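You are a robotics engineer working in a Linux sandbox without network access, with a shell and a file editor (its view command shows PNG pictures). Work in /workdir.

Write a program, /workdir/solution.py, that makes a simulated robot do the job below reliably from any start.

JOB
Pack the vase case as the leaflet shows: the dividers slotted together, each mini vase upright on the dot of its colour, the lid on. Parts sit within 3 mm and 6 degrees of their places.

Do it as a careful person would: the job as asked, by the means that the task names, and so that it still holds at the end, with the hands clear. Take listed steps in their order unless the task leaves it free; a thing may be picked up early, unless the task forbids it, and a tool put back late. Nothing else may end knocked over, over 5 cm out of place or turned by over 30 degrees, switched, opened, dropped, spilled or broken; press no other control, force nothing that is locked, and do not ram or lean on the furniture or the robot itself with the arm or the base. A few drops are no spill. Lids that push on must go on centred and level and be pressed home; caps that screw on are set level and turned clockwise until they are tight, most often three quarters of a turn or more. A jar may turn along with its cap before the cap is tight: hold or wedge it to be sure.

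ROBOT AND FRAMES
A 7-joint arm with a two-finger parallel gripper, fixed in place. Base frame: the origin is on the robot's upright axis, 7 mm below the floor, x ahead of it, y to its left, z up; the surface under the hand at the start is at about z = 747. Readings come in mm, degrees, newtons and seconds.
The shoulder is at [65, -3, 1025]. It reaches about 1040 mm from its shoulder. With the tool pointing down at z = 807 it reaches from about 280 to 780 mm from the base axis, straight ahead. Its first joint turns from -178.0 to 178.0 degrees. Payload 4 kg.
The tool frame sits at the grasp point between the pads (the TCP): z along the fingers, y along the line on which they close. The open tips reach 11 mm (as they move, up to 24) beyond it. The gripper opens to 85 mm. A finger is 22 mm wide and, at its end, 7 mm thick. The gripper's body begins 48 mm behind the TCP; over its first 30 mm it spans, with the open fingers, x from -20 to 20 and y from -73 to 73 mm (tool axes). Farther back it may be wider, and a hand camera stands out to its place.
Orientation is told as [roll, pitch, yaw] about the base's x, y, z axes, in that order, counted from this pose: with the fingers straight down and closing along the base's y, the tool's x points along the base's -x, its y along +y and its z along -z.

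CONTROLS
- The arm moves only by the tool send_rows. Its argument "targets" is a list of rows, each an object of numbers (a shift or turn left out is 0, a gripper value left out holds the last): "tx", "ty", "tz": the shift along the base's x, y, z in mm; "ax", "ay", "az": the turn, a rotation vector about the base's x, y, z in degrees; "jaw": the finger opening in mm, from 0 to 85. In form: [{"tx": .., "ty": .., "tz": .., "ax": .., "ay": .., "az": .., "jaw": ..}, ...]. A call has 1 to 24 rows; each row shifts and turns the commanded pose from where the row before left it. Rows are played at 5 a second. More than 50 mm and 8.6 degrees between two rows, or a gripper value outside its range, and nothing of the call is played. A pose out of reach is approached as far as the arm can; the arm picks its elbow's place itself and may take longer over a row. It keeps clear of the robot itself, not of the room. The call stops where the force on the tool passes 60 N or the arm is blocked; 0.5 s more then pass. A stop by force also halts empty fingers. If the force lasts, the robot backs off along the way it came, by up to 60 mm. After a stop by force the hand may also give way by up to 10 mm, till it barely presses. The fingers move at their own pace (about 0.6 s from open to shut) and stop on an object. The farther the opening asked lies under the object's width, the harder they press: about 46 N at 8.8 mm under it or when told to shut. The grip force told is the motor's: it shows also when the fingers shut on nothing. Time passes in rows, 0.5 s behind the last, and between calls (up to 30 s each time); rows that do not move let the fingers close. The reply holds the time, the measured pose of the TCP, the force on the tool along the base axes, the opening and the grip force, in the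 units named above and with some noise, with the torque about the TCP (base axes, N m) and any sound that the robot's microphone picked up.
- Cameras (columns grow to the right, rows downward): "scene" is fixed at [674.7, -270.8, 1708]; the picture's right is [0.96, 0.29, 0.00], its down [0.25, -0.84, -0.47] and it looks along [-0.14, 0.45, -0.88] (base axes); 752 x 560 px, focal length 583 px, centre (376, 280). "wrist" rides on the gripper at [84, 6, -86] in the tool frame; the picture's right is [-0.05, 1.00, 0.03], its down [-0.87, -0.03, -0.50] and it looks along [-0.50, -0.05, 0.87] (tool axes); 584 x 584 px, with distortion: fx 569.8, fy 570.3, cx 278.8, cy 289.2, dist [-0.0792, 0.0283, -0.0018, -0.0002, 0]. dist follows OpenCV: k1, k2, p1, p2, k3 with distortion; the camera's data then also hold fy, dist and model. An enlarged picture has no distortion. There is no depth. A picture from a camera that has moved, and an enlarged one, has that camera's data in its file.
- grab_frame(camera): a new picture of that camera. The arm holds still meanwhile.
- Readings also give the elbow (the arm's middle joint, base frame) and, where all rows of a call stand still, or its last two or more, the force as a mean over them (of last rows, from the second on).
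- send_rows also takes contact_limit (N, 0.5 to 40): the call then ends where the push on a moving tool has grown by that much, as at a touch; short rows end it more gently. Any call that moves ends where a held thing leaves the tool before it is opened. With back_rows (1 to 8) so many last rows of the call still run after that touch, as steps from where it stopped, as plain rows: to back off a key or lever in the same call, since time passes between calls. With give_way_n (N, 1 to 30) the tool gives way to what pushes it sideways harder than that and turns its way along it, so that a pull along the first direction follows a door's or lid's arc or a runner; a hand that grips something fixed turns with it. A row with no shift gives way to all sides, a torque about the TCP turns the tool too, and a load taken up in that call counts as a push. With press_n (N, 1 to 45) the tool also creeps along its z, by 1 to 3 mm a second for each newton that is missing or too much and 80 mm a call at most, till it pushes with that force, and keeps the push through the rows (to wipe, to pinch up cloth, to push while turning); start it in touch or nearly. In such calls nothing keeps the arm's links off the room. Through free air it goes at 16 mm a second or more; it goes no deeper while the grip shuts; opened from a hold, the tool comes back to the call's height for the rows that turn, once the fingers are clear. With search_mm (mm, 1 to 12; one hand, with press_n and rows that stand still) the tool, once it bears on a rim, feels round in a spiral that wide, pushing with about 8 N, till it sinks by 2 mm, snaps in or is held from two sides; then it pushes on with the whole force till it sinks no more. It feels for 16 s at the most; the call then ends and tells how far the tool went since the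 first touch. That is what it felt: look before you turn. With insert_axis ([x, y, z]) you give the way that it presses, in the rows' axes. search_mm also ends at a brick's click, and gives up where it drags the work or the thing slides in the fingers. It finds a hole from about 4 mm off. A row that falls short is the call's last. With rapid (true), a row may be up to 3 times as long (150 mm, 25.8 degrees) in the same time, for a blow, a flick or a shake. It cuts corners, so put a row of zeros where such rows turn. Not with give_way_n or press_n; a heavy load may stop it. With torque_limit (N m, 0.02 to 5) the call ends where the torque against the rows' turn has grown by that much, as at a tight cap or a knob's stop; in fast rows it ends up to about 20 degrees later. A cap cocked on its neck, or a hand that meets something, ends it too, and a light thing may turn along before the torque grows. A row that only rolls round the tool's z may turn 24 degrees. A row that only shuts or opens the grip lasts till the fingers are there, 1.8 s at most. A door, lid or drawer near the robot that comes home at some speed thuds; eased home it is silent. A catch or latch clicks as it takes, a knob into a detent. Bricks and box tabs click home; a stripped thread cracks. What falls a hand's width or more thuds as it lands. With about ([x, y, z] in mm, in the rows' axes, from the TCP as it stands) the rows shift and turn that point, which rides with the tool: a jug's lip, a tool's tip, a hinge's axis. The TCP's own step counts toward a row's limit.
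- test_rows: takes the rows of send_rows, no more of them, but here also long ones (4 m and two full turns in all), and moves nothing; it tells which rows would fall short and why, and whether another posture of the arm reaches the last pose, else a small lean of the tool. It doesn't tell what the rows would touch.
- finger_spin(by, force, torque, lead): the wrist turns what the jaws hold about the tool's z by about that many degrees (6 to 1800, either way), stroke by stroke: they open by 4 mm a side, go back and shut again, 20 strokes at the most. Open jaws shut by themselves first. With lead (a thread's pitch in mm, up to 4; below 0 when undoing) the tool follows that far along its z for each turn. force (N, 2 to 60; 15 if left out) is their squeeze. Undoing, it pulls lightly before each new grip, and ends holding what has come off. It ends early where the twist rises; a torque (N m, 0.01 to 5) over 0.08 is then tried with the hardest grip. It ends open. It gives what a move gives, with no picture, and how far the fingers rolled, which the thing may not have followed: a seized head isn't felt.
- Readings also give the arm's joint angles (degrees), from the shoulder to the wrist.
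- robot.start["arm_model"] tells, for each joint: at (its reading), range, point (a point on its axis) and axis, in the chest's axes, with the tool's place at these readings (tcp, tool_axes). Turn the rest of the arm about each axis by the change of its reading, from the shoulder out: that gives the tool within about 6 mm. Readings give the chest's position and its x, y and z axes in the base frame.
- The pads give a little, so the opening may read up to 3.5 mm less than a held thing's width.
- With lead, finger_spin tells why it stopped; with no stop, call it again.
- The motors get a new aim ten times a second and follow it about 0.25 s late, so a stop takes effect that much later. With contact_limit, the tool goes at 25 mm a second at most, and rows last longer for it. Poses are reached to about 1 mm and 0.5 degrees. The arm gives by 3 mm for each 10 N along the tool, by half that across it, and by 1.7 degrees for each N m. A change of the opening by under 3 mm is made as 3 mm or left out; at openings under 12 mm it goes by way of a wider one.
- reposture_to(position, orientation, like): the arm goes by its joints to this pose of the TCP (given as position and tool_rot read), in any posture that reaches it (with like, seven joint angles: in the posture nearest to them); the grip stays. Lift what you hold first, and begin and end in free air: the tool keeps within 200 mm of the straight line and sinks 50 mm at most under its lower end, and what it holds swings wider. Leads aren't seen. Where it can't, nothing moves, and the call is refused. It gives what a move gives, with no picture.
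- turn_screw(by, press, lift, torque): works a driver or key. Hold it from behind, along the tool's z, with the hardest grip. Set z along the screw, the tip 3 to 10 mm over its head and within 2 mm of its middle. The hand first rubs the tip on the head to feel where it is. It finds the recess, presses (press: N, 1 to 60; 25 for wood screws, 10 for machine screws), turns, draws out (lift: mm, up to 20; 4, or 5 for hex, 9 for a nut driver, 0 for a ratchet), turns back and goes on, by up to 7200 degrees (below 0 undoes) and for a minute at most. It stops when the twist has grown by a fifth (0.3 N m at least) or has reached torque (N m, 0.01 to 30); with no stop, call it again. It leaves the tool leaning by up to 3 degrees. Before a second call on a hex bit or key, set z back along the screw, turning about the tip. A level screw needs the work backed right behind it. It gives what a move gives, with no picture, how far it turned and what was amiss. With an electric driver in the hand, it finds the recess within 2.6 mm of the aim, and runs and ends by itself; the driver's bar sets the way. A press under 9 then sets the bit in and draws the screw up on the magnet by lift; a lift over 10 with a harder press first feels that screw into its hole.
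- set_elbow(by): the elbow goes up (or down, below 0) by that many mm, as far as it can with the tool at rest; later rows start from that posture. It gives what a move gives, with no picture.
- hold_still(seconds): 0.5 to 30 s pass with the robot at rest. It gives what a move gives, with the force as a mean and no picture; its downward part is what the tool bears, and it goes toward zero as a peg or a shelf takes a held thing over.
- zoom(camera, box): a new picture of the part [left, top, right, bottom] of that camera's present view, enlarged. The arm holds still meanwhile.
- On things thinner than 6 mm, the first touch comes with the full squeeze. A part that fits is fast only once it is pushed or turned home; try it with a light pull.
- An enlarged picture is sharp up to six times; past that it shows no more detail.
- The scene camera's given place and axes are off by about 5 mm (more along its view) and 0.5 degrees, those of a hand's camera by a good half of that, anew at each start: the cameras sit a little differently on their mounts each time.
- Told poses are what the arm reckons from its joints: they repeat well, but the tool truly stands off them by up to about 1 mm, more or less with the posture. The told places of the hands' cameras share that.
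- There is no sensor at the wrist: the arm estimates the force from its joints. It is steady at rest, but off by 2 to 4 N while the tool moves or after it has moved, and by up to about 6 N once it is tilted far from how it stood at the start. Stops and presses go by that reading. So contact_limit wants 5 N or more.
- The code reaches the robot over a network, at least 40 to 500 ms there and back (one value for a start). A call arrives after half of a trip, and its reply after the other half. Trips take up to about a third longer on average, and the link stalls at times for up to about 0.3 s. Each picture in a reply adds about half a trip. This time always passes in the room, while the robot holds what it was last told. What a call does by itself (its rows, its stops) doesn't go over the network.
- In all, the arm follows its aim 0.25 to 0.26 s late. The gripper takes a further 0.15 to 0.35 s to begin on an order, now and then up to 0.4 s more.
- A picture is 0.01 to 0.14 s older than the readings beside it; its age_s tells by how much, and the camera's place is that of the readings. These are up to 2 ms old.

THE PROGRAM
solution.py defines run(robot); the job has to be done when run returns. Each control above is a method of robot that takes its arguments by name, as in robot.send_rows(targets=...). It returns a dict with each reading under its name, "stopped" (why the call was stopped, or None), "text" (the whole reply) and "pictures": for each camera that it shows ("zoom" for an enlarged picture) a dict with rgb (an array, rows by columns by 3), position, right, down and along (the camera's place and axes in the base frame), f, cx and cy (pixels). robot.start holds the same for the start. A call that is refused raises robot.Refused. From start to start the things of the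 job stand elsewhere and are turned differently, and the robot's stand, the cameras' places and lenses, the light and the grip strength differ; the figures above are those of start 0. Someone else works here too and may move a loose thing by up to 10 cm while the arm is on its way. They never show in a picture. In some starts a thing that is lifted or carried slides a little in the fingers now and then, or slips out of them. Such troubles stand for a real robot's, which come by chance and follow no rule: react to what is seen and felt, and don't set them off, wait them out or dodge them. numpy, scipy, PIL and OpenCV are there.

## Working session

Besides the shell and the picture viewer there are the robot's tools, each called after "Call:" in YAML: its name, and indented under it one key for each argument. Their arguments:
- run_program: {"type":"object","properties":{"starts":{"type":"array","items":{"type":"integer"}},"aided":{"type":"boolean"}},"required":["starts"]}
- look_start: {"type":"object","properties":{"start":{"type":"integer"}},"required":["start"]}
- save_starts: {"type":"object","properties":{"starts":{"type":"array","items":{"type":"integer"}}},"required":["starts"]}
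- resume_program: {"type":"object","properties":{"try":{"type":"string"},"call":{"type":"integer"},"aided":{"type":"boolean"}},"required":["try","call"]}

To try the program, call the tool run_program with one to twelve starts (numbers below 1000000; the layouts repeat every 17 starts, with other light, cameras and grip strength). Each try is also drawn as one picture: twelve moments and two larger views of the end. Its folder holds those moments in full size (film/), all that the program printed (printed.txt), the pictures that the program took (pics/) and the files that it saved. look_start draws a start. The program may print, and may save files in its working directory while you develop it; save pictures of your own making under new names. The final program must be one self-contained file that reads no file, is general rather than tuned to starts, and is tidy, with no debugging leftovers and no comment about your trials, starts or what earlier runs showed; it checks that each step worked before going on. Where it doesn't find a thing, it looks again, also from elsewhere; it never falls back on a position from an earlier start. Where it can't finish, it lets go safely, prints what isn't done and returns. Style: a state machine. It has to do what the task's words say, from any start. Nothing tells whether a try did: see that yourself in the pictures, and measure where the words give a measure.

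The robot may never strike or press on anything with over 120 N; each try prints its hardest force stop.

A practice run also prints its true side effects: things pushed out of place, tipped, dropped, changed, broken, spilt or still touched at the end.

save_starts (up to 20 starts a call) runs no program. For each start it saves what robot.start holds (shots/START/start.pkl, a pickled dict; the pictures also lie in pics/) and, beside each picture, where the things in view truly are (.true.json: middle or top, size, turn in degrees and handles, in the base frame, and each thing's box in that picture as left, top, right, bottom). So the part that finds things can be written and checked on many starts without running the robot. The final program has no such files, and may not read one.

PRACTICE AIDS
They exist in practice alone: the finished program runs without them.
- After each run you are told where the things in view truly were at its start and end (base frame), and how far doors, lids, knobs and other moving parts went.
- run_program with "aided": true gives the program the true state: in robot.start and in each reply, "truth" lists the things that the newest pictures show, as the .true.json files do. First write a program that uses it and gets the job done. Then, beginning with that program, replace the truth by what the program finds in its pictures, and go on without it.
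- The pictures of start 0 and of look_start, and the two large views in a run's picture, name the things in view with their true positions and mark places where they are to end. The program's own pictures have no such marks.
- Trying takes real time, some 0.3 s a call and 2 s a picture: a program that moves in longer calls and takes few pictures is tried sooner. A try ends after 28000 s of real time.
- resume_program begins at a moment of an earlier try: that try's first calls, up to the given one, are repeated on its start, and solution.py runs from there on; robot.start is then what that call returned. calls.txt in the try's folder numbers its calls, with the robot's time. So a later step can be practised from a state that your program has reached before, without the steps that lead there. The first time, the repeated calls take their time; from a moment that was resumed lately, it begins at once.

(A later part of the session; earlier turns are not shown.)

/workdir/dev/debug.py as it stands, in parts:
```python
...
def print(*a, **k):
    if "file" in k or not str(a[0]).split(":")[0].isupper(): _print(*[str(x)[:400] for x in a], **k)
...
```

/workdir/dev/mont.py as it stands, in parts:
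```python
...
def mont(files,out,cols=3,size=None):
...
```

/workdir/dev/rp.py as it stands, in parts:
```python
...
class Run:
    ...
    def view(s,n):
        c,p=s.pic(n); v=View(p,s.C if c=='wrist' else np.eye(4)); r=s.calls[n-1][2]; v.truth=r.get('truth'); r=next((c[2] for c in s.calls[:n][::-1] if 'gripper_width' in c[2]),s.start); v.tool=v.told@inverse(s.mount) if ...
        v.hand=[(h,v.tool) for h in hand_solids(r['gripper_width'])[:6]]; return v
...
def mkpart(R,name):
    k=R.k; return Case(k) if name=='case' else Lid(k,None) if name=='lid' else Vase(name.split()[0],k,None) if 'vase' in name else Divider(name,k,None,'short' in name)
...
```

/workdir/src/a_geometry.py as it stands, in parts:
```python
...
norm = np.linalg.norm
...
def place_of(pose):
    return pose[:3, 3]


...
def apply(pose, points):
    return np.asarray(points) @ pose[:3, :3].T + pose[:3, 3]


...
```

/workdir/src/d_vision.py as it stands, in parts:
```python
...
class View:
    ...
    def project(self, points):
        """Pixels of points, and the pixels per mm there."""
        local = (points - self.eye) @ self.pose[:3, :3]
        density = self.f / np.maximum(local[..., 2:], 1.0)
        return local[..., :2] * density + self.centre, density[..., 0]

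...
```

```bash
cd /workdir/dev; python -c "
from rp import *
ims=[]
for s,n in ((0,57),(10,39),(10,60),(13,36),(14,72),(3,56),(5,57),(7,86),(8,65),(2,47)):
    R=Run(f'011_start{s}'); v=R.view(n); f=[f for f in R.fits if f['n']==n and f['who']=='load'][0]; p=mkpart(R,f['name'])
    ends=apply(f['guess'],[(p.half,0,14),(-p.half,0,14)]); e=min(ends,key=lambda e:norm(e-v.eye)); c=v.project(e)[0]
    im=cv2.getRectSubPix((v.rgb[...,::-1]*255).astype(np.uint8),(100,170),(float(c[0]),float(c[1]))); ims.append(cv2.resize(im,None,fx=3,fy=3,interpolation=cv2.INTER_CUBIC)); print(s,n,c.round(),place_of(R.mount).round())
mont(ims,'../v/a.jpg',5)"
```

```text
0 57 [257.  25.] [ 84.   6. -85.]
10 39 [264.  68.] [ 84.   4. -85.]
10 60 [264.  64.] [ 84.   4. -85.]
13 36 [215.  86.] [ 78.   5. -84.]
14 72 [300.  95.] [ 75.  -3. -84.]
3 56 [284.  15.] [ 76.  -6. -83.]
5 57 [254.  26.] [ 77.   3. -83.]
7 86 [240.   2.] [ 76.   4. -85.]
8 65 [362.  92.] [ 78.  -5. -85.]
2 47 [355.  47.] [ 75.  -6. -84.]
```

View /workdir/v/a.jpg

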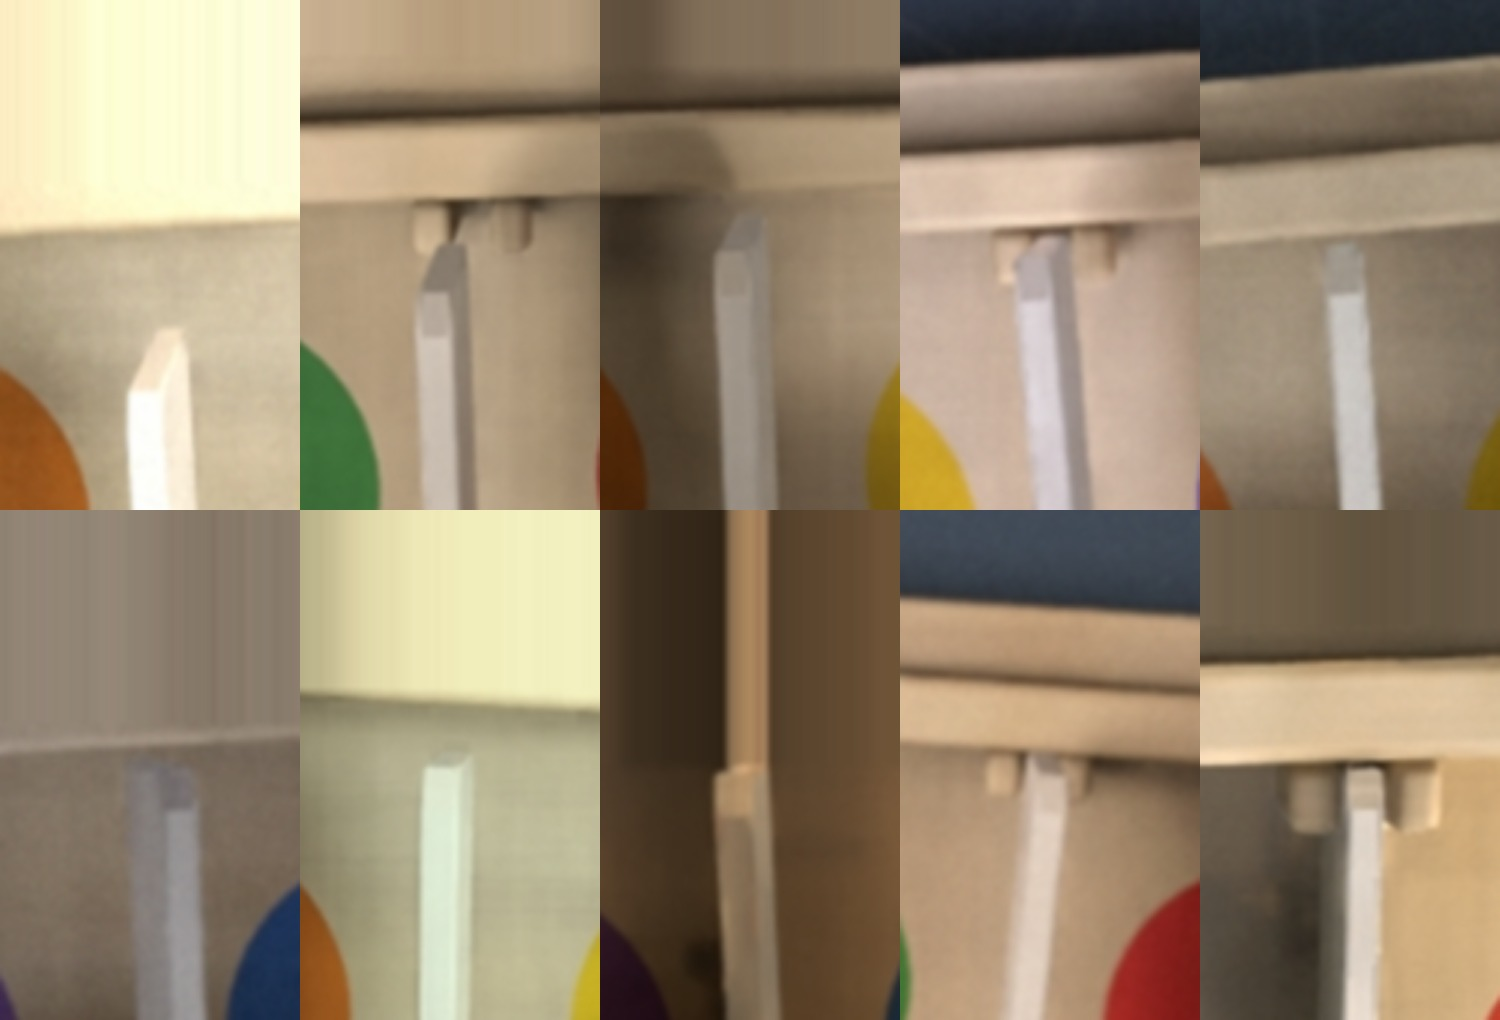

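```bash
cd /workdir && wc -l src/*.py && cat src/a_geometry.py src/b_arm.py src/c_shapes.py
```

```text
  153 src/a_geometry.py
  157 src/b_arm.py
  165 src/c_shapes.py
  241 src/d_vision.py
  230 src/e_parts.py
  226 src/f_world.py
   80 src/g_plan.py
  259 src/h_packer.py
 1511 total
"""Packs the vase case: long divider, short dividers, six vases, lid.

Every part is found by fitting a model of its edges to pictures of the wrist
camera. A state machine (Packer) takes each part through find, grasp, carry,
seat, release and check. Units are mm, degrees and newtons; poses are 4 x 4
matrices in the base frame.
"""
import collections
import copy
import functools
import itertools
import math
from dataclasses import dataclass
from enum import Enum, auto

import cv2
import numpy as np
from scipy import ndimage
from scipy.optimize import least_squares, linear_sum_assignment
from scipy.spatial import ConvexHull
from scipy.spatial.transform import Rotation

VASE_ORDER = ("yellow", "orange", "red", "purple", "blue", "green")  # steps 4 and 5 of the leaflet
TABLE_HEIGHT = 747.0  # as the job gives it; good for the first looks only

# ---------------------------------------------------------------- geometry

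X, Y, Z = np.eye(3)
DOWN = np.diag([-1.0, 1.0, -1.0, 1.0])  # the tool at roll = pitch = yaw = 0
inverse = np.linalg.inv
norm = np.linalg.norm


def shift(vector):
    pose = np.eye(4)
    pose[:3, 3] = vector
    return pose


def turn(vector):
    pose = np.eye(4)
    pose[:3, :3] = cv2.Rodrigues(np.radians(vector))[0]
    return pose


def displacement(six):
    return shift(six[:3]) @ turn(six[3:6])


def place_of(pose):
    return pose[:3, 3]


def attitude_of(pose):
    return shift(-place_of(pose)) @ pose


def turn_of(pose):
    return Rotation.from_matrix(pose[:3, :3]).as_rotvec(degrees=True)


def apply(pose, points):
    return np.asarray(points) @ pose[:3, :3].T + pose[:3, 3]


def unit(vectors):
    return vectors / np.maximum(norm(vectors, axis=-1, keepdims=True), 1e-9)


def wrap(angle):
    return (angle + 180) % 360 - 180


def heading(vector):
    return math.degrees(math.atan2(vector[1], vector[0]))


def angle_between(a, b):
    return math.degrees(math.acos(min(1.0, max(-1.0, a @ b))))


def angle_about(axis, a, b):
    return math.degrees(math.atan2(np.cross(a, b) @ axis, a @ b))


def swing(a, b):
    """The shortest turn that takes the direction a to b."""
    return unit(np.cross(a, b)) * angle_between(a, b)


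def lean_of(pose):
    return angle_between(pose[:3, 2], Z)


def gap(a, b):
    """How far two poses are apart, in mm and in degrees."""
    return norm(place_of(a) - place_of(b)), norm(turn_of(inverse(a) @ b))


def box(xs, ys, zs):
    return np.array(list(itertools.product(xs, ys, zs)), float)


def rectangle(half_x, half_y):
    return np.array([(1, -1), (1, 1), (-1, 1), (-1, -1)]) * [half_x, half_y]


def at_height(outline, z):
    return np.column_stack([outline, np.full(len(outline), float(z))])


class Solid:
    """The convex hull of some corners."""

    def __init__(self, corners):
        self.corners = np.asarray(corners, float)
        self.hull = ConvexHull(self.corners)
        self.planes = np.unique(self.hull.equations.round(6), axis=0)
        self.middle = self.corners.mean(axis=0)
        self.radius = norm(self.corners - self.middle, axis=1).max()

    def distance(self, points):
        return (points @ self.planes[:, :3].T + self.planes[:, 3]).max(axis=1)

    def hides(self, eye, points, margin=0.0, depth=1.0):
        """Which sight lines, followed to `depth` times their length, cross the solid."""
        height = self.planes[:, :3] @ eye + self.planes[:, 3] - margin
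        rate = (points - eye) @ self.planes[:, :3].T
        crossing = -height / np.where(rate == 0, 1e-12, rate)
        enters = np.where(rate < 0, crossing, 0).max(axis=1, initial=0)
        leaves = np.where(rate >= 0, crossing, depth).min(axis=1, initial=depth)
        return enters < leaves

    def creases(self):
        """The edges, each as its two ends and the normals of its two faces."""
        normals = self.hull.equations[:, :3]
        for face, neighbours in enumerate(self.hull.neighbors):
            for corner, other in enumerate(neighbours):
                if other > face and normals[face] @ normals[other] < 0.9999:
                    a, b = self.corners[np.delete(self.hull.simplices[face], corner)]
                    yield a, b, normals[face], normals[other]

    def skin(self, spacing):
        """Points all over the surface."""
        points = [self.corners]
        for a, b, c in self.corners[self.hull.simplices]:
            n = math.ceil(norm([b - a, c - a, c - b], axis=1).max() / spacing)
            shares = np.array([(i, j) for i in range(n + 1) for j in range(n + 1 - i)]) / n
            points.append(a + shares @ [b - a, c - a])
        points = np.vstack(points)
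        return points[np.unique(np.round(points / (0.7 * spacing)), axis=0, return_index=True)[1]]


# --------------------------------------------------------------------- arm

WIDE_OPEN = 85.0
ROW_KEYS = ("tx", "ty", "tz", "ax", "ay", "az")
MAX_ROWS = 24


class Trouble(Exception):
    """A step did not work as planned."""


def fingertip(opening):
    """How far the fingertips reach beyond the TCP; they swing on 57.5 mm links."""
    return math.sqrt(57.5 ** 2 - (opening / 2 - 5.5) ** 2) - 33.0


def hand_solids(opening):
    """Fingers, palm, wrist and cameras in the tool frame."""
    inner, tip = opening / 2, fingertip(opening)
    knuckle = max(61.0, inner + 31)
    sections = [(11, [(inner, tip), (inner + 7.5, tip), (inner + 7.5, tip - 38), (inner, tip - 38)]),
                (13, [(inner + 5, tip - 18), (inner + 13, tip - 18), (inner + 31, tip - 46), (inner + 5, tip - 46)]),
                (20, [(inner + 2, tip - 39), (inner + 31, tip - 46), (knuckle, -58), (knuckle, -95), (8, -80)])]
    fingers = [[(x, side * y, z) for x in (-half, half) for y, z in section]
               for side in (-1, 1) for half, section in sections]
    body = [box((-38, 38), (-43, 43), (-150, -68)), box((-47, 47), (-47, 47), (-330, -150)),
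            box((38, 110), (-24, 24), (-135, -72)), box((38, 95), (-50, 50), (-215, -155)),
            box((-72, -38), (-25, 25), (-165, -100))]
    return [Solid(corners) for corners in fingers + body]


class Arm:
    """Moves the tool by poses and keeps track of the pose it was last told."""

    def __init__(self, robot):
        self.robot = robot
        self.read(robot.start)
        self.aim = self.pose.copy()
        self.jaw = WIDE_OPEN
        model = robot.start["arm_model"]
        joints = np.array(model["point"])
        self.shoulder = np.array([*joints[0, :2], joints[1, 2]]) + robot.start["chest position"]
        self.upper_arm = norm(joints[3] - joints[1])
        self.forearm = norm(joints[5] - joints[3])
        self.hand = norm(model["tcp"] - joints[5])

    def read(self, reply):
        self.pose = shift(reply["position"])
        self.pose[:3, :3] = Rotation.from_euler("xyz", reply["tool_rot"], degrees=True).as_matrix() @ DOWN[:3, :3]
        self.joints = np.array(reply["joint angles"])
        self.force = np.array(reply["contact_force"])
        self.opening = reply["gripper_width"]
        self.squeeze = reply["finger_force"]

    def to_wrist(self, pose):
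        return place_of(pose) - self.hand * pose[:3, 2] - self.shoulder

    def posture(self, pose):
        """The joint angles for a pose, with the elbow straight up."""
        wrist = self.to_wrist(pose)
        a, b = self.upper_arm, self.forearm
        bend = math.acos(np.clip((wrist @ wrist - a * a - b * b) / (2 * a * b), -1, 1))
        rise = math.asin(unit(wrist)[2]) + math.atan2(b * math.sin(bend), a + b * math.cos(bend))
        outward = unit(wrist * [1, 1, 0])
        forearm = outward * math.cos(rise - bend) + Z * math.sin(rise - bend)
        hinge = unit(np.cross(forearm, pose[:3, 2]))
        return np.array([heading(wrist), 90 - math.degrees(rise), 0.0, math.degrees(bend),
                         -angle_about(forearm, np.cross(Z, outward), hinge), angle_between(forearm, pose[:3, 2]),
                         -angle_about(pose[:3, 2], hinge, -pose[:3, 1])])

    def reaches(self, pose):
        _, _, _, elbow, roll, wrist, twist = self.posture(pose)
        return 16 < elbow < 139 and abs(roll) < 115 and 14 < wrist < 110 and abs(twist) < 155

    def raise_elbow(self):
        """Takes up the elbow-up posture that all planning assumes; the tool must be in free air."""
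        like = np.clip(self.posture(self.aim), -165, 165)
        orientation = Rotation.from_matrix((self.aim @ DOWN)[:3, :3]).as_euler("xyz", degrees=True)
        try:
            self.read(self.robot.reposture_to(position=place_of(self.aim).tolist(),
                                              orientation=orientation.tolist(), like=like.tolist()))
        except self.robot.Refused:
            self.read(self.robot.set_elbow(by=200))

    def twist_and_lean(self, pose):
        """An attitude as the turn of the last joint, roughly, and the lean from straight down."""
        lean = swing(-Z, pose[:3, 2])
        yaw = heading((turn(-lean) @ pose)[:3, 0])
        twist = self.posture(pose)[6]
        return np.array([twist + wrap(yaw - heading(place_of(pose) - self.shoulder) - twist), *lean])

    def line(self, start, end, stride):
        """Poses along a straight line, turning the way round that the last joint allows."""
        first, last = self.twist_and_lean(start), self.twist_and_lean(end)
        if abs(first[0]) > 150 and abs(first[0] - self.joints[6]) > 250:
            first[0] -= math.copysign(360, first[0])
        if abs(wrap(last[0] - first[0])) < 20:
            last[0] = first[0] + wrap(last[0] - first[0])

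        def between(share):
            place = place_of(start) + share * (place_of(end) - place_of(start))
            twist, *lean = first + share * (last - first)
            return shift(place) @ turn(lean) @ turn(Z * (twist + heading(place - self.shoulder) + 180)) @ DOWN

        count = max(1, math.ceil(gap(start, end)[0] / stride))
        while True:
            poses = [between((i + 1) / count) for i in range(count)]
            sharpest = max(gap(a, b)[1] for a, b in zip([start] + poses, poses))
            if sharpest < 8.3:
                return poses
            count = math.ceil(count * sharpest / 8.0)

    def play(self, poses, **options):
        """Sends one row for each pose. Returns why the arm stopped early, or None."""
        for first in range(0, len(poses), MAX_ROWS):
            way = [self.aim] + poses[first:first + MAX_ROWS]
            steps = [np.r_[place_of(b) - place_of(a), turn_of(b @ inverse(a))] for a, b in zip(way, way[1:])]
            rows = [dict(zip(ROW_KEYS, step.tolist()), jaw=float(self.jaw)) for step in steps]
            reply = self.robot.send_rows(targets=rows, **options)
            self.read(reply)
            self.aim = way[-1]
            if reply["stopped"] or "out of reach" in reply["text"]:
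                self.aim = self.stopping_point(way)
                return reply["stopped"] or "out of reach"
        return None

    def stopping_point(self, way):
        """After a stop, the commanded pose lies on the way, as far along as the tool got."""
        options = []
        for a, b in zip(way, way[1:]):
            step = place_of(b) - place_of(a)
            share = np.clip((place_of(self.pose) - place_of(a)) @ step / max(step @ step, 1e-9), 0, 1)
            options.append(shift(share * step) @ a @ turn(share * turn_of(inverse(a) @ b)))
        nearest = min(options, key=lambda pose: sum(gap(pose, self.pose)))
        return nearest if max(gap(nearest, self.pose)) < 1.5 else self.pose.copy()

    def move(self, *goals, stride=45.0):
        """Goes through free air, by way of all the goals."""
        poses = [self.aim]
        for goal in goals:
            poses += self.line(poses[-1], goal, stride)
        reason = self.play(poses[1:])
        if reason:
            raise Trouble(f"the arm did not arrive: {reason}")
        error = inverse(self.aim) @ self.pose
        trust = 1.0 if max(gap(self.aim, self.pose)) > 2 else 0.2
        self.aim = self.aim @ displacement(trust * np.r_[place_of(error), turn_of(error)])

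    def feel(self, goal, limit=6.0, stride=5.0):
        """Goes slowly toward the goal. Returns whether something stopped it."""
        return self.play(self.line(self.aim, goal, stride), contact_limit=limit) is not None

    def set_jaw(self, opening):
        self.jaw = float(np.clip(opening, 0, WIDE_OPEN))
        self.play([self.aim])


# ------------------------------------------------------------------ shapes

# Nominal sizes of the kit; its true scale is measured on the case.
CELL = 50.0
FLOOR, LEDGE, RIM = 6.0, 24.0, 32.9
LONG_HALF, SHORT_HALF, DIVIDER_HEIGHT = 74.5, 49.5, 29.0
VASE_HEIGHT = 54.0
LID_TOP, HANDLE_TOP = 46.0, 63.0
BOARD_SIZE, BOARD_THICKNESS = np.array([805.0, 316.0]), 9.0
CELLS = np.array([(i * CELL, j * CELL / 2, FLOOR) for i in (-1, 0, 1) for j in (-1, 1)])


def prism(outline, low, high):
    return Solid(np.vstack([at_height(outline, low), at_height(outline, high)]))


def sides(outline, z):
    """Ends and outward normal of each side of an anticlockwise outline."""
    corners = at_height(outline, z)
    return [(a, b, unit(np.cross(b - a, Z))) for a, b in zip(corners, np.roll(corners, -1, axis=0))]


def level_edges(outline, z, facing):
    return [(a, b, outward, facing) for a, b, outward in sides(outline, z)]


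def posts(outline, low, high):
    walls = sides(outline, low)
    return [(b, b + Z * (high - low), outward, following[2])
            for (_, b, outward), following in zip(walls, walls[1:] + walls[:1])]


def prism_edges(outline, low, high):
    return level_edges(outline, low, -Z) + level_edges(outline, high, Z) + posts(outline, low, high)


def border(a, b, face, outward):
    """The border of a patch of colour: an edge that is an outline from every side."""
    return a, b, face + 0.01 * outward, -face + 0.01 * outward


@dataclass
class Edges:
    """Edges with one paint on their inner side."""
    paint: str
    segments: list
    spacing: float = 2.5
    against_itself: bool = True  # whether they show in front of the thing's own body


class Shape:
    """A part's solids, and sample points on the edges by which it is seen."""

    def __init__(self, scale, solids, groups, folds, clear=()):
        self.scale = scale
        self.opaque = [Solid(solid.corners * scale) for solid in solids]
        self.solids = self.opaque + [Solid(solid.corners * scale) for solid in clear]
        self.corners = np.vstack([solid.corners for solid in self.solids])
        self.skin = np.vstack([solid.skin(12) for solid in self.solids])
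        self.middle = (self.corners.min(axis=0) + self.corners.max(axis=0)) / 2
        self.radius = norm(self.corners - self.middle, axis=1).max()
        self.symmetries = [turn(Z * 360 * k / folds) for k in range(folds)]
        self.groups = groups
        samples, owners = [], []
        for number, group in enumerate(groups):
            for a, b, first, second in group.segments:
                count = max(1, round(norm(b - a) / group.spacing))
                for i in range(count):
                    samples.append([(a + (b - a) * (i + 0.5) / count) * scale, unit(b - a), first, second])
                    owners.append(number)
        self.points, self.tangents, self.first, self.second = np.array(samples).transpose(1, 0, 2)
        self.outward = unit(self.first + self.second)
        self.owners = np.array(owners)
        self.lone = np.array([not groups[number].against_itself for number in owners])

    def outline(self, eye):
        """The numbers of the samples that show from a point in the shape's frame."""
        sight = eye - self.points
        shown = np.flatnonzero((self.first * sight).sum(axis=1) * (self.second * sight).sum(axis=1) < 0)
        for solid in self.opaque:
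            beside = self.points[shown] + 0.4 * self.outward[shown]
            ends = np.where(self.lone[shown, None], 2 * beside - eye, beside)
            shown = shown[~solid.hides(eye, ends)]
        return shown

    def squashed(self, axis, share):
        """The shape as it looks when it is pressed thinner along an axis."""
        press = np.eye(3) - share * np.outer(axis, axis)
        other = copy.copy(self)
        other.points, other.opaque = self.points @ press, [Solid(solid.corners @ press) for solid in self.opaque]
        return other

    def centre(self, pose):
        return apply(pose, self.middle)

    def resting(self, attitude, point):
        """The pose in which the shape has this attitude and rests centred on the point."""
        pose = shift(point - self.centre(attitude)) @ attitude
        return shift(Z * (point[2] - apply(pose, self.corners)[:, 2].min())) @ pose

    def twin_near(self, pose, other):
        """Of the poses that look alike, the one nearest to another."""
        return min((pose @ symmetry for symmetry in self.symmetries), key=lambda twin: gap(twin, other)[1])


def case_shape(scale):
    body, rim, inside = rectangle(85.55, 60.5), rectangle(79.6, 54.6), rectangle(75.1, 50.1)
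    solids = [prism(body, 0, FLOOR)]
    for (x, y), top in ((body[1], LEDGE), (rim[1], RIM)):
        for side in (-1, 1):
            solids.append(Solid(box((side * 75.1, side * x), (-y, y), (0, top))))
            solids.append(Solid(box((-x, x), (side * 50.1, side * y), (0, top))))
    tops = [border(a, b, Z, outward) for outline, z in ((rim, RIM), (inside[::-1], RIM)) for a, b, outward in sides(outline, z)]
    angles = np.radians(np.arange(0, 360, 15))
    circle = 15.45 * np.column_stack([np.cos(angles), np.sin(angles)])
    dots = [border(a, b, Z, outward) for cell in CELLS for a, b, outward in sides(circle + cell[:2], FLOOR + 0.1)]
    groups = [Edges("dot", dots, 4.0), Edges("wood", prism_edges(body, 0.4, LEDGE - 0.9), 3.0), Edges("light", tops, 5.0)]
    return Shape(scale, solids, groups, folds=2)


def divider_shapes(scale, half, slots, slots_up):
    """The divider as it shows in the open, and as it shows in the case: by its lit top alone."""
    top, middle = DIVIDER_HEIGHT, DIVIDER_HEIGHT / 2
    outline = [(half - 2, 0), (half, 2), (half, top - 2), (half - 2, top)]
    for x in sorted(slots, reverse=True):
        outline += [(x + 3.3, top), (x + 1.25, top - 3.3), (x + 1.25, middle),
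                    (x - 1.25, middle), (x - 1.25, top - 3.3), (x - 3.3, top)]
    outline = np.array(outline + [(2 - half, top), (-half, top - 2), (-half, 2), (2 - half, 0)])
    cuts = [2 - half] + [x + side * 3.3 for x in sorted(slots) for side in (-1, 1)] + [half - 2]
    teeth = list(zip(cuts[::2], cuts[1::2]))
    pieces = [box((2 - half, half - 2), (0, middle), (-1, 1)), *(box(tooth, (0, top), (-1, 1)) for tooth in teeth)]
    pieces += [box((side * half, side * (half - 3)), (2, top - 2), (-1, 1)) for side in (-1, 1)]
    stand = turn(X * 90) if slots_up else shift(Z * top) @ turn(X * -90)
    solids = [Solid(apply(stand, piece)) for piece in pieces]

    def stood(edges):
        return [(*apply(stand, [a, b]), *apply(attitude_of(stand), [first, second])) for a, b, first, second in edges]

    faces = Edges("white", stood(level_edges(outline, -1, -Z) + level_edges(outline, 1, Z)), 2.0, against_itself=False)
    tips = Edges("white", stood(post for post in posts(outline, -0.6, 0.6) if abs(post[0][0]) > half - 3), 0.1, False)
    strips = [border(a, b, Z, outward) for left, right in (teeth if slots_up else [(cuts[0], cuts[-1])])
              for a, b, outward in sides(rectangle((right - left) / 2, 1) + [(left + right) / 2, 0], top)]
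    return Shape(scale, solids, [faces, tips], folds=2), Shape(scale, solids, [Edges("light", strips, 2.0)], folds=2)


def vase_shape(scale, colour):
    def fourfold(*points):
        return np.vstack([apply(turn(Z * 90 * k), points) for k in range(4)])

    body = Solid(fourfold((16.8, 16.8, 0), (21.9, 0, 12), (14.4, 14.4, 45)))
    collar = Solid(fourfold((22.3, 0, 35.2), (16.3, 14, 45), (16.3, -14, 45), (11.4, 11.4, VASE_HEIGHT)))
    mouth = [border(a, b, Z, outward) for a, b, outward in sides(rectangle(11.35, 11.35), VASE_HEIGHT + 0.1)]
    return Shape(scale, [body, collar], [Edges(colour, [*body.creases(), *collar.creases()], 2.0, against_itself=False),
                                         Edges("dark", mouth, 2.0)], folds=4)


def lid_shape(scale):
    outline = rectangle(83.5, 58.5)
    cover, handle = prism(outline, 0, LID_TOP), prism(rectangle(15.6, 8.8), LID_TOP + 0.3, HANDLE_TOP - 0.5)
    band = [border(a, b, outward, facing) for z, facing in ((0, -Z), (7, Z)) for a, b, outward in sides(outline, z)]
    groups = [Edges("handle", list(handle.creases()), 1.5), Edges("band", band, 5.0),
              Edges("haze", list(cover.creases()), 5.0)]
    return Shape(scale, [handle], groups, folds=2, clear=[cover])
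```

```bash
cd /workdir && cat src/d_vision.py
```

```text
# ------------------------------------------------------------------ vision

HUES = {"red": (-22, 12), "orange": (17, 35), "yellow": (41, 66),
        "green": (85, 165), "blue": (195, 230), "purple": (250, 325), "handle": (12, 33)}

GAMMA = 1.4  # with this contrast a blurred edge stays in its place

# How far a fit may stray from its guess: shifts (mm), then turns (degrees).
FLAT_ON_BOARD = np.array([50, 50, 0.5, 0.15, 0.15, 50.0])
ABOUT_LEVEL = np.array([50, 50, 4, 1, 1, 50.0])
ANY_WAY = np.array([50, 50, 4, 10, 10, 50.0])
UNSURE = np.array([50, 50, 50, 3, 3, 50.0])


class View:
    """A picture without distortion, and the place that it was taken from."""

    def __init__(self, picture, correction=np.eye(4)):
        self.told = shift(picture["position"])
        axes = np.column_stack([picture["right"], picture["down"], picture["along"]])
        self.told[:3, :3] = Rotation.from_matrix(axes).as_matrix()
        self.pose = self.told @ correction
        self.f = picture["f"]
        self.centre = np.array([picture["cx"], picture["cy"]]) - 0.5
        self.hand = []  # (solid, pose) of whatever rides in front of the lens
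        rgb = picture["rgb"]
        self.size = np.array(rgb.shape[1::-1])
        if "dist" in picture:
            lens = np.array([[self.f, 0, self.centre[0]], [0, picture["fy"], self.centre[1]], [0, 0, 1]])
            ideal = lens.copy()
            ideal[1, 1] = self.f
            maps = cv2.initUndistortRectifyMap(lens, np.asarray(picture["dist"], float), None, ideal,
                                               self.size.tolist(), cv2.CV_32FC1)
            rgb = cv2.remap(rgb, *maps, cv2.INTER_CUBIC, borderMode=cv2.BORDER_REPLICATE)
        self.rgb = cv2.GaussianBlur(rgb.astype(np.float32) / 255, (0, 0), 0.7)
        self.hsv = cv2.cvtColor(self.rgb, cv2.COLOR_RGB2HSV)
        self.paints = {}

    @property
    def eye(self):
        return place_of(self.pose)

    def project(self, points):
        """Pixels of points, and the pixels per mm there."""
        local = (points - self.eye) @ self.pose[:3, :3]
        density = self.f / np.maximum(local[..., 2:], 1.0)
        return local[..., :2] * density + self.centre, density[..., 0]

    def rays(self, pixels):
        flat = (pixels - self.centre) / self.f
        return flat @ self.pose[:3, :2].T + self.pose[:3, 2]

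    def on_level(self, pixels, z):
        rays = self.rays(pixels)
        return self.eye + rays * (z - self.eye[2]) / np.minimum(rays[..., 2:], -1e-3)

    def frames(self, pixels, margin=4):
        return ((pixels > margin) & (pixels < self.size - 1 - margin)).all(axis=-1)

    def shows(self, points, blockers=()):
        """Which points are in the picture and behind neither the hand nor a blocker."""
        shown = self.frames(self.project(points)[0])
        if not shown.any():
            return shown
        middle = points[shown].mean(axis=0)
        spread = norm(points[shown] - middle, axis=1).max()
        for solid, pose in [*self.hand, *blockers]:
            aside = norm(np.cross(apply(pose, solid.middle) - self.eye, unit(middle - self.eye)))
            if aside < solid.radius + spread:
                back = inverse(pose)
                shown[shown] = ~solid.hides(apply(back, self.eye), apply(back, points[shown]), margin=1.0, depth=0.99)
        return shown

    def white_lines(self):
        """The ends of the straight edges that have white on one side."""
        found = cv2.createLineSegmentDetector().detect((self.rgb.min(axis=2) * 255).astype(np.uint8))[0]
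        if found is None:
            return []
        ends = found.reshape(-1, 2, 2)
        across = unit(ends[:, 1] - ends[:, 0])[:, ::-1] * [1, -1]
        beside = ends.mean(axis=1, keepdims=True) + across[:, None] * np.array([[-2], [-1], [1], [2]])
        return ends[sample(self.paint("white"), beside).max(axis=1) > 0.85]

    def paint(self, name):
        """A picture of how much each pixel looks like the named material."""
        if name not in self.paints:
            self.paints[name] = self.mix_paint(name).astype(np.float32)
        return self.paints[name]

    def mix_paint(self, name):
        hue, saturation, value = self.hsv.transpose(2, 0, 1)
        if name in HUES:
            low, high = HUES[name]
            beyond = np.abs(wrap(hue - (low + high) / 2)) - (high - low) / 2
            return np.clip(1 - beyond / 6, 0, 1) * saturation * np.clip(value / 0.12, 0, 1)
        if name == "dot":
            return np.maximum(saturation, 1.6 * sum(self.paint(colour) for colour in ("green", "blue", "purple")))
        if name == "white":
            return (1 - saturation) * np.clip((value - 0.1) / 0.3, 0, 1) + 0.25 * value
        if name == "wood":
            return np.clip((self.rgb[..., 0] - self.rgb[..., 2]) / 0.04, 0, 1) * np.clip((0.7 - saturation) / 0.1, 0, 1)
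        if name == "band":
            return cv2.cvtColor(self.rgb, cv2.COLOR_RGB2Lab)[..., 1] / 40
        if name == "haze":
            return 2.5 * self.rgb.min(axis=2)
        return {"dark": -0.3, "light": 0.5}[name] * np.log(value + 0.05)


def sample(image, pixels):
    pixels = np.asarray(pixels, np.float32)
    return cv2.remap(image, pixels[..., 0], pixels[..., 1], cv2.INTER_LINEAR, borderMode=cv2.BORDER_REPLICATE)


class Match:
    """The edges in a view that lie within `span` mm of a shape's expected outline."""

    def __init__(self, view, shape, pose, span, blockers):
        self.eye = view.eye
        shown = shape.outline(apply(inverse(pose), view.eye))
        self.possible = len(shown)
        shown = shown[view.shows(apply(pose, shape.points[shown]), blockers)]
        self.points, self.owners = shape.points[shown], shape.owners[shown]
        self.weights, self.planes, self.grain = np.zeros(len(shown)), np.zeros((len(shown), 3)), np.ones(len(shown))
        if len(shown):
            self.search(view, shape, pose, span, shown)

    def search(self, view, shape, pose, span, shown):
        pixels, density = view.project(apply(pose, self.points))
        along = unit(view.project(apply(pose, self.points + 0.1 * shape.tangents[shown]))[0] - pixels)
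        outward = view.project(apply(pose, self.points + 0.1 * shape.outward[shown]))[0] - pixels
        across = along[:, ::-1] * [1, -1]
        across *= np.where((across * outward).sum(axis=1, keepdims=True) < 0, -1, 1)
        reach = np.clip(span * density, 2.5, 60)[:, None]
        steps = np.arange(-math.ceil(reach.max()) - 3, math.ceil(reach.max()) + 4)
        lines = pixels[:, None] + across[:, None] * steps[:, None]

        colours = sum(sample(view.rgb, lines + k * along[:, None]) for k in (-1, 1)) / 2 + 0.01
        change = norm(colours[:, 3:-1] ** GAMMA - colours[:, 1:-3] ** GAMMA, axis=2)
        before, here, after = change[:, :-2], change[:, 1:-1], change[:, 2:]
        contrast = norm(np.sqrt(colours[:, 4:-2]) - np.sqrt(colours[:, 2:-4]), axis=2)
        score = (here >= before) * (here > after) * np.clip((contrast - 0.012) / (contrast + 0.03), 0, 1)
        for number, group in enumerate(shape.groups):
            own = self.owners == number
            if own.any():
                paint = sample(view.paint(group.paint), lines[own])
                inner = np.maximum(paint[:, :-6], paint[:, 1:-5])
                outer = np.minimum(paint[:, 6:], paint[:, 5:-1])
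                fall = inner * (1 - 0.6 * outer) if group.paint == "wood" else (inner - outer - 0.02) / 0.12
                score[own] *= np.clip(fall, 0, 1)
        steps = steps[3:-3]
        best = (score * np.clip(1 - 0.6 * (steps / reach) ** 2, 0, 1)).argmax(axis=1)
        pick = np.arange(len(best)), best
        bend = np.maximum(2 * here[pick] - before[pick] - after[pick], 1e-6)
        offsets = steps[best] + np.clip((after[pick] - before[pick]) / (2 * bend), -0.5, 0.5)
        found = pixels + across * offsets[:, None]
        self.planes = unit(np.cross(view.rays(found), view.rays(found + along)))
        self.weights = score[pick]
        self.grain = 1 / density

    def misses(self, pose):
        """How far each model point is from the plane of sight through its edge."""
        return ((apply(pose, self.points) - self.eye) * self.planes).sum(axis=1)

    def hits(self, pose, slack=0.45):
        return (self.weights > 0.12) & (np.abs(self.misses(pose)) < slack + 0.8 * self.grain)


@dataclass
class Sighting:
    pose: np.ndarray
    support: float  # share of the expected edges that were found
    shown: float  # share of the outline that was in view
    merit: float  # found edges less missing ones
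    match: Match

    @property
    def error(self):
        """From 0, where strong edges lie all along the outline, to 1."""
        closeness = np.clip(1 - (self.match.misses(self.pose) / (0.5 + self.match.grain)) ** 2, 0, 1)
        return 1 - (np.sqrt(self.match.weights) * closeness).sum() / (len(closeness) + 3)


def best_of(sightings):
    return min(sightings, key=lambda sighting: sighting.error)


def fit(view, shape, guess, freedom, span, blockers=(), axes=np.eye(4)):
    """Moves the shape from the guess onto the view's edges. `freedom` counts along `axes`."""
    centre = shape.centre(guess)
    frame = shift(centre) @ attitude_of(axes)
    local = inverse(frame) @ guess
    stiffness = np.diag(1 / freedom ** 2)
    offset, pose = np.zeros(6), guess
    spans = [span * 0.62 ** k for k in range(8) if span * 0.62 ** k > 1.5] + [1.2, 1.0]
    for span in spans:
        match = Match(view, shape, pose, span, blockers)
        for softness in (0.6, 0.4, 0.25):
            misses = match.misses(pose)
            weights = match.weights / (1 + (misses / np.maximum(softness * span, 0.6 * match.grain)) ** 2) ** 2
            planes = match.planes @ frame[:3, :3]
            levers = apply(turn(offset[3:]) @ local, match.points)
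            slopes = np.hstack([planes, np.radians(np.cross(levers, planes))])
            step = np.linalg.solve((slopes.T * weights) @ slopes + stiffness,
                                   -(slopes.T * weights) @ misses - stiffness @ offset)
            offset = np.r_[offset[:3] + step[:3], turn_of(turn(step[3:]) @ turn(offset[3:]))]
            pose = frame @ displacement(offset) @ local
    hits = match.hits(pose)
    return Sighting(pose, hits.sum() / max(len(hits), 12), len(hits) / max(match.possible, 1),
                    hits.sum() - (~hits).sum(), match)


def recognise(view, shape, guesses, freedom, span, blockers=(), tries=4):
    """Fits the most promising of many guesses; the best sighting comes first."""
    def promise(guess):
        match = Match(view, shape, guess, span, blockers)
        return (match.weights * (1 - 0.5 * np.abs(match.misses(guess)) / span) - 0.25).sum()

    if len(guesses) > tries:
        guesses = sorted(guesses, key=promise, reverse=True)[:tries]
    return sorted((fit(view, shape, guess, freedom, span, blockers) for guess in guesses), key=lambda s: -s.merit)


def spots(view, paint, z, radius, count):
    """Where, at height z, the view shows round patches of a paint; the clearest first."""
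    step = 3.0
    corners = view.on_level(box((0, view.size[0]), (0, view.size[1]), (0,))[:, :2], z)
    low, high = (np.clip(extreme(corners, axis=0), view.eye - 500, view.eye + 500) for extreme in (np.min, np.max))
    grid = np.stack(np.meshgrid(np.arange(low[0], high[0] + step, step), np.arange(low[1], high[1] + step, step), z),
                    axis=-1)[:, :, 0]
    pixels = view.project(grid)[0]
    framed = view.frames(pixels).astype(np.float32)
    strength = sample(view.paint(paint), pixels) ** 2 * framed

    def mean(reach):
        return cv2.GaussianBlur(strength, (0, 0), reach / step) / (cv2.GaussianBlur(framed, (0, 0), reach / step) + 1e-3)

    contrast = (mean(0.6 * radius) - 1.2 * mean(1.6 * radius)) * framed
    peaks = (contrast == ndimage.maximum_filter(contrast, round(2 * radius / step))) & (contrast > 0.012)
    return grid[peaks][np.argsort(-contrast[peaks])][:count]
```

```bash
cd /workdir && cat src/e_parts.py
```

```text
# ------------------------------------------------------------------- parts


@dataclass
class Grasp:
    tool: np.ndarray  # the tool in the part's frame
    width: float  # of the part between the pads
    opened: float  # the jaw on the way to the part
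    shut: float
    cost: float

    @property
    def loose(self):
        return self.width + 6

    def holds(self, opening):
        return self.shut + 0.7 < opening < self.width + 4


def pinch(point, roll, pitch, depth, width):
    """The tool pose whose fingertips reach `depth` past a point of a part."""
    return shift(point) @ turn(Z * roll) @ turn(Y * pitch) @ DOWN @ shift(Z * (depth - fingertip(width)))


class Part:
    """A thing of the job. Its frame is at the middle of its foot, z up."""
    needed = 0.7  # support at which a sighting counts
    good_sides, best_slant = (), 18
    freedom = FLAT_ON_BOARD
    restarts = box((0, -5, 5), (0, -5, 5), (0,))
    play = np.array([4, 0.5, 4, 1, 8, 1.0])  # how it can shift in the fingers, along the tool's axes
    slides = box((0, -4, 4, -8, 8), (0,), (0, 5))
    seat_play = FLAT_ON_BOARD  # how it can shift in its seat
    squashes = (0,)  # shares of its width by which it may give in the grip
    hover = 0.0  # height over its seat from which it is aimed
    slack = (1, 1, 1)  # how far to rub it along x and y and about z
    tolerance = 2.2  # how far beside its seat it may be let go
    press = 0.0  # force with which it is pushed home

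    def __init__(self, name, shape, seat=None):
        self.name, self.shape, self.seat = name, shape, seat
        self.seated_shape = shape
        self.pose = None  # where it was seen last
        self.missing = True
        self.packed = False

    def standing(self, point, yaw):
        return self.shape.resting(turn(Z * yaw), point)

    def best_side(self, bearing):
        """The side from which it shows best, counted from the far side."""
        return min((wrap(heading(self.pose[:3, 0]) + side - bearing) for side in self.good_sides), key=abs, default=0)

    def refit(self, view, pose, blockers):
        """Fits the part near a pose, from several starts so as not to settle on a neighbouring edge."""
        return best_of(fit(view, self.shape, pose @ shift(step), self.freedom, 3.5, blockers) for step in self.restarts)

    def refit_held(self, view, tool, in_hand, blockers):
        """Fits the part in the fingers, where it may have slid and may be squashed."""
        shapes = [self.shape.squashed(in_hand[1, :3], share) for share in self.squashes]
        slid = best_of(fit(view, shapes[0], tool @ shift(slide) @ in_hand, self.play, 2.4, blockers, tool)
                       for slide in self.slides)
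        guess = shift(self.shape.centre(slid.pose) - self.shape.centre(tool @ in_hand)) @ tool @ in_hand
        return best_of([slid, *(fit(view, shape, guess, self.play, 2.4, blockers, tool) for shape in shapes[1:])])

    def stopovers(self, places):
        """Poses in which it may be put down to be taken anew, the better kind first."""
        return [[self.standing(place, yaw) for place in places for yaw in range(0, 360, 30)]]

    def rubbing(self):
        """Small shifts and turns that cover all ways in which it may be off its seat."""
        time = np.linspace(0, 2 * math.pi, 48)
        steps = np.zeros((len(time), 6))
        steps[:, [0, 1, 5]] = np.sin(time[:, None] * [2, 5, 3]) * self.slack
        return steps


class Case(Part):
    needed = 0.55

    def __init__(self, scale):
        super().__init__("case", case_shape(scale))
        self.colours = None  # of the dots, in the order of CELLS

    def sightings(self, view, world):
        """Any two neighbouring dots, or packed vases, suggest where the case is."""
        scale = self.shape.scale
        marks = np.vstack([spots(view, colour, world.mark_height(colour), 16, 3) for colour in VASE_ORDER])
        marks = marks[world.on_table(marks)] * [1, 1, 0] + Z * world.level
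        cells = CELLS * [scale, scale, 0]
        options = []
        for (a, b), (c, d) in itertools.product(itertools.combinations(marks, 2), itertools.combinations(cells, 2)):
            if norm(c - d) < 1.1 * CELL * scale and abs(norm(a - b) - norm(c - d)) < 8:
                guess = shift((a + b) / 2) @ turn(Z * (heading(b - a) - heading(d - c))) @ shift(-(c + d) / 2)
                apart = norm(apply(guess, cells)[:, None] - marks, axis=2).min(axis=1)
                options.append((np.minimum(apart, 15).sum(), guess))
        guesses = [guess for misfit, guess in sorted(options, key=lambda option: option[0])[:16] if misfit < 58]
        return recognise(view, self.shape, guesses, ABOUT_LEVEL, 9)

    def colour_table(self, view, pose, world):
        """How much each cell (rows) shows each colour (columns)."""
        ring = at_height(rectangle(6, 6), 0)
        table = np.zeros((len(CELLS), len(VASE_ORDER)))
        for column, colour in enumerate(VASE_ORDER):
            middles = apply(pose, CELLS * self.shape.scale) * [1, 1, 0] + Z * world.mark_height(colour)
            table[:, column] = sample(view.paint(colour), view.project(middles[:, None] + ring)[0]).mean(axis=1)
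        return table ** 2


class Divider(Part):
    needed = 0.62
    good_sides, best_slant = (-120, -90, -60, 60, 90, 120), 25
    play = np.array([3, 0.5, 0.5, 0.1, 0.3, 0.4])
    slides = box(np.arange(-12.5, 13, 2.5), (0,), (0,))
    seat_play = np.array([0.2, 5, 0.1, 0.1, 0.1, 50])
    hover = RIM - FLOOR + 8
    slack = (0.5, 1, 0.8)
    press = 8.0

    def __init__(self, name, scale, seat, crosswise):
        self.half = (SHORT_HALF if crosswise else LONG_HALF) * scale
        self.crosswise = crosswise
        slots = (0,) if crosswise else (-CELL / 2, CELL / 2)
        shape, in_case = divider_shapes(scale, self.half / scale, slots, slots_up=not crosswise)
        super().__init__(name, shape, seat)
        self.seated_shape = in_case

    def sightings(self, view, world):
        """Each straight white edge may be the top or the foot of a divider."""
        height = DIVIDER_HEIGHT * self.shape.scale
        guesses = []
        for pixels in view.white_lines():
            for z in (0, height):
                a, b = view.on_level(pixels, world.level + z) - Z * z
                if 25 < norm(b - a) < 2 * self.half + 10 and world.on_table(np.array([a, b])).all():
                    inward = unit(b - a) * (self.half - 2)
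                    guesses += [self.standing(middle, heading(b - a)) for middle in (a + inward, b - inward)]
        seen = recognise(view, self.shape, guesses, FLAT_ON_BOARD, 4, tries=10)
        return [sighting for sighting in seen if self.ends_show(view, sighting.pose)]

    def ends_show(self, view, pose):
        """Whether the white stops at both ends, so that this is no piece of something longer."""
        top = DIVIDER_HEIGHT * self.shape.scale - 2
        points = apply(pose, [[(side * (self.half + x), 0, top) for x in (-8, -5, 5, 8)] for side in (-1, 1)])
        colours = sample(view.rgb, view.project(points)[0])
        change = norm(colours[:, :2].mean(axis=1) - colours[:, 2:].mean(axis=1), axis=1)
        return view.shows(points.reshape(-1, 3)).all() and change.min() > 0.15

    def grasps(self):
        """By the faces; a short divider is held beside its slot, clear of the long one."""
        top = DIVIDER_HEIGHT * self.shape.scale
        offsets = (17, 25, 33, -17, -25) if self.crosswise else (0, 10, -10, 45, -45)
        return [Grasp(twin @ pinch((x, 0, top), 0, 0, 15, 2), 2, 13, 0, abs(x) + 20 * (x < 0))
                for twin in self.shape.symmetries for x in offsets]


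class Vase(Part):
    freedom = ANY_WAY
    restarts = [0 * X, 4 * X, -4 * X, 4 * Y, -4 * Y]
    play = np.array([4, 1, 4, 3, 12, 12.0])
    squashes = (0.045, 0.015, 0.03, 0.06, 0.075)
    hover = VASE_HEIGHT + 8
    tolerance = 1.6

    def __init__(self, colour, scale, seat):
        super().__init__(f"{colour} vase", vase_shape(scale, colour), seat)
        self.colour = colour

    def sightings(self, view, world):
        seen = []
        for spot in spots(view, self.colour, world.level + 27, 24, 5):
            if not world.on_table(spot):
                continue
            foot = spot * [1, 1, 0] + Z * world.ground(spot)
            seen += recognise(view, self.shape, [self.standing(foot, yaw) for yaw in (0, 30, 60)], ANY_WAY, 12)
            if max(sighting.support for sighting in seen) < 0.85:
                attitudes = [turn(Z * yaw) @ turn(Y * lean) @ turn(Z * roll) for yaw in range(0, 360, 30)
                             for lean in (20, 90) for roll in (-21, 21)]
                attitudes += [turn(Z * yaw) @ turn(Y * 180) for yaw in (0, 30, 60)]
                guesses = [self.shape.resting(attitude, foot) for attitude in attitudes]
                seen += recognise(view, self.shape, guesses, ANY_WAY, 10, tries=10)
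        return sorted(seen, key=lambda sighting: -sighting.merit)

    def stopovers(self, places):
        lying = [self.shape.resting(turn(Z * yaw) @ turn(Y * 92) @ turn(Z * roll) @ twin, place)
                 for place in places[:2] for yaw in range(0, 360, 45) for roll in (-21, 21) for twin in self.shape.symmetries]
        return super().stopovers(places) + [[pose for pose in lying if pose[:2, 2] @ unit(pose[:2, 3]) < 0]]

    def grasps(self):
        """Across two corners, which leaves room in a full case; lightly, for the vase is paper."""
        scale = self.shape.scale
        grasps = []
        for roll in np.arange(0, 360, 22.5):
            if roll % 90 == 0:
                continue
            by_corners = roll % 90 == 45
            width = (43 if by_corners else 40.5) * scale
            for pitch in (0, 15, 25, 35, 45, 60, 70, 90, 105, 120, 135):
                height = np.interp(pitch, (0, 15, 45, 60), (DIVIDER_HEIGHT * scale + 12, 38, 33, 28))
                for side, room in itertools.product({-pitch, pitch}, (17, 10)):
                    cost = pitch + 30 * (not by_corners) + (17 - room) * 3
                    grasps.append(Grasp(pinch(Z * height, roll, side, 9, width), width, width + room, width - 5.2, cost))
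        return grasps


class Lid(Part):
    needed = 0.4
    good_sides, best_slant = (-130, -50, 50, 130), 35
    play = np.array([3, 0.7, 2, 0.5, 4, 1.0])
    hover = FLOOR + VASE_HEIGHT - LEDGE + 8
    press = 15.0

    def __init__(self, scale, seat):
        super().__init__("lid", lid_shape(scale), seat)

    def sightings(self, view, world):
        seen = []
        for spot in spots(view, "handle", world.level + 55, 12, 6):
            if world.on_table(spot):
                guesses = [self.standing(spot - Z * 55, yaw) for yaw in range(0, 180, 9)]
                seen += recognise(view, self.shape, guesses, FLAT_ON_BOARD, 9, tries=2)
        return sorted(seen, key=lambda sighting: -sighting.merit)

    def grasps(self):
        scale = self.shape.scale
        tips = Z * (LID_TOP * scale + 2.5)
        return [Grasp(pinch(tips, roll, 0, 0, width * scale), width * scale, width + 16, width * scale - 7, width)
                for roll, width in ((0, 17.8), (180, 17.8), (90, 31.5), (270, 31.5))]
```

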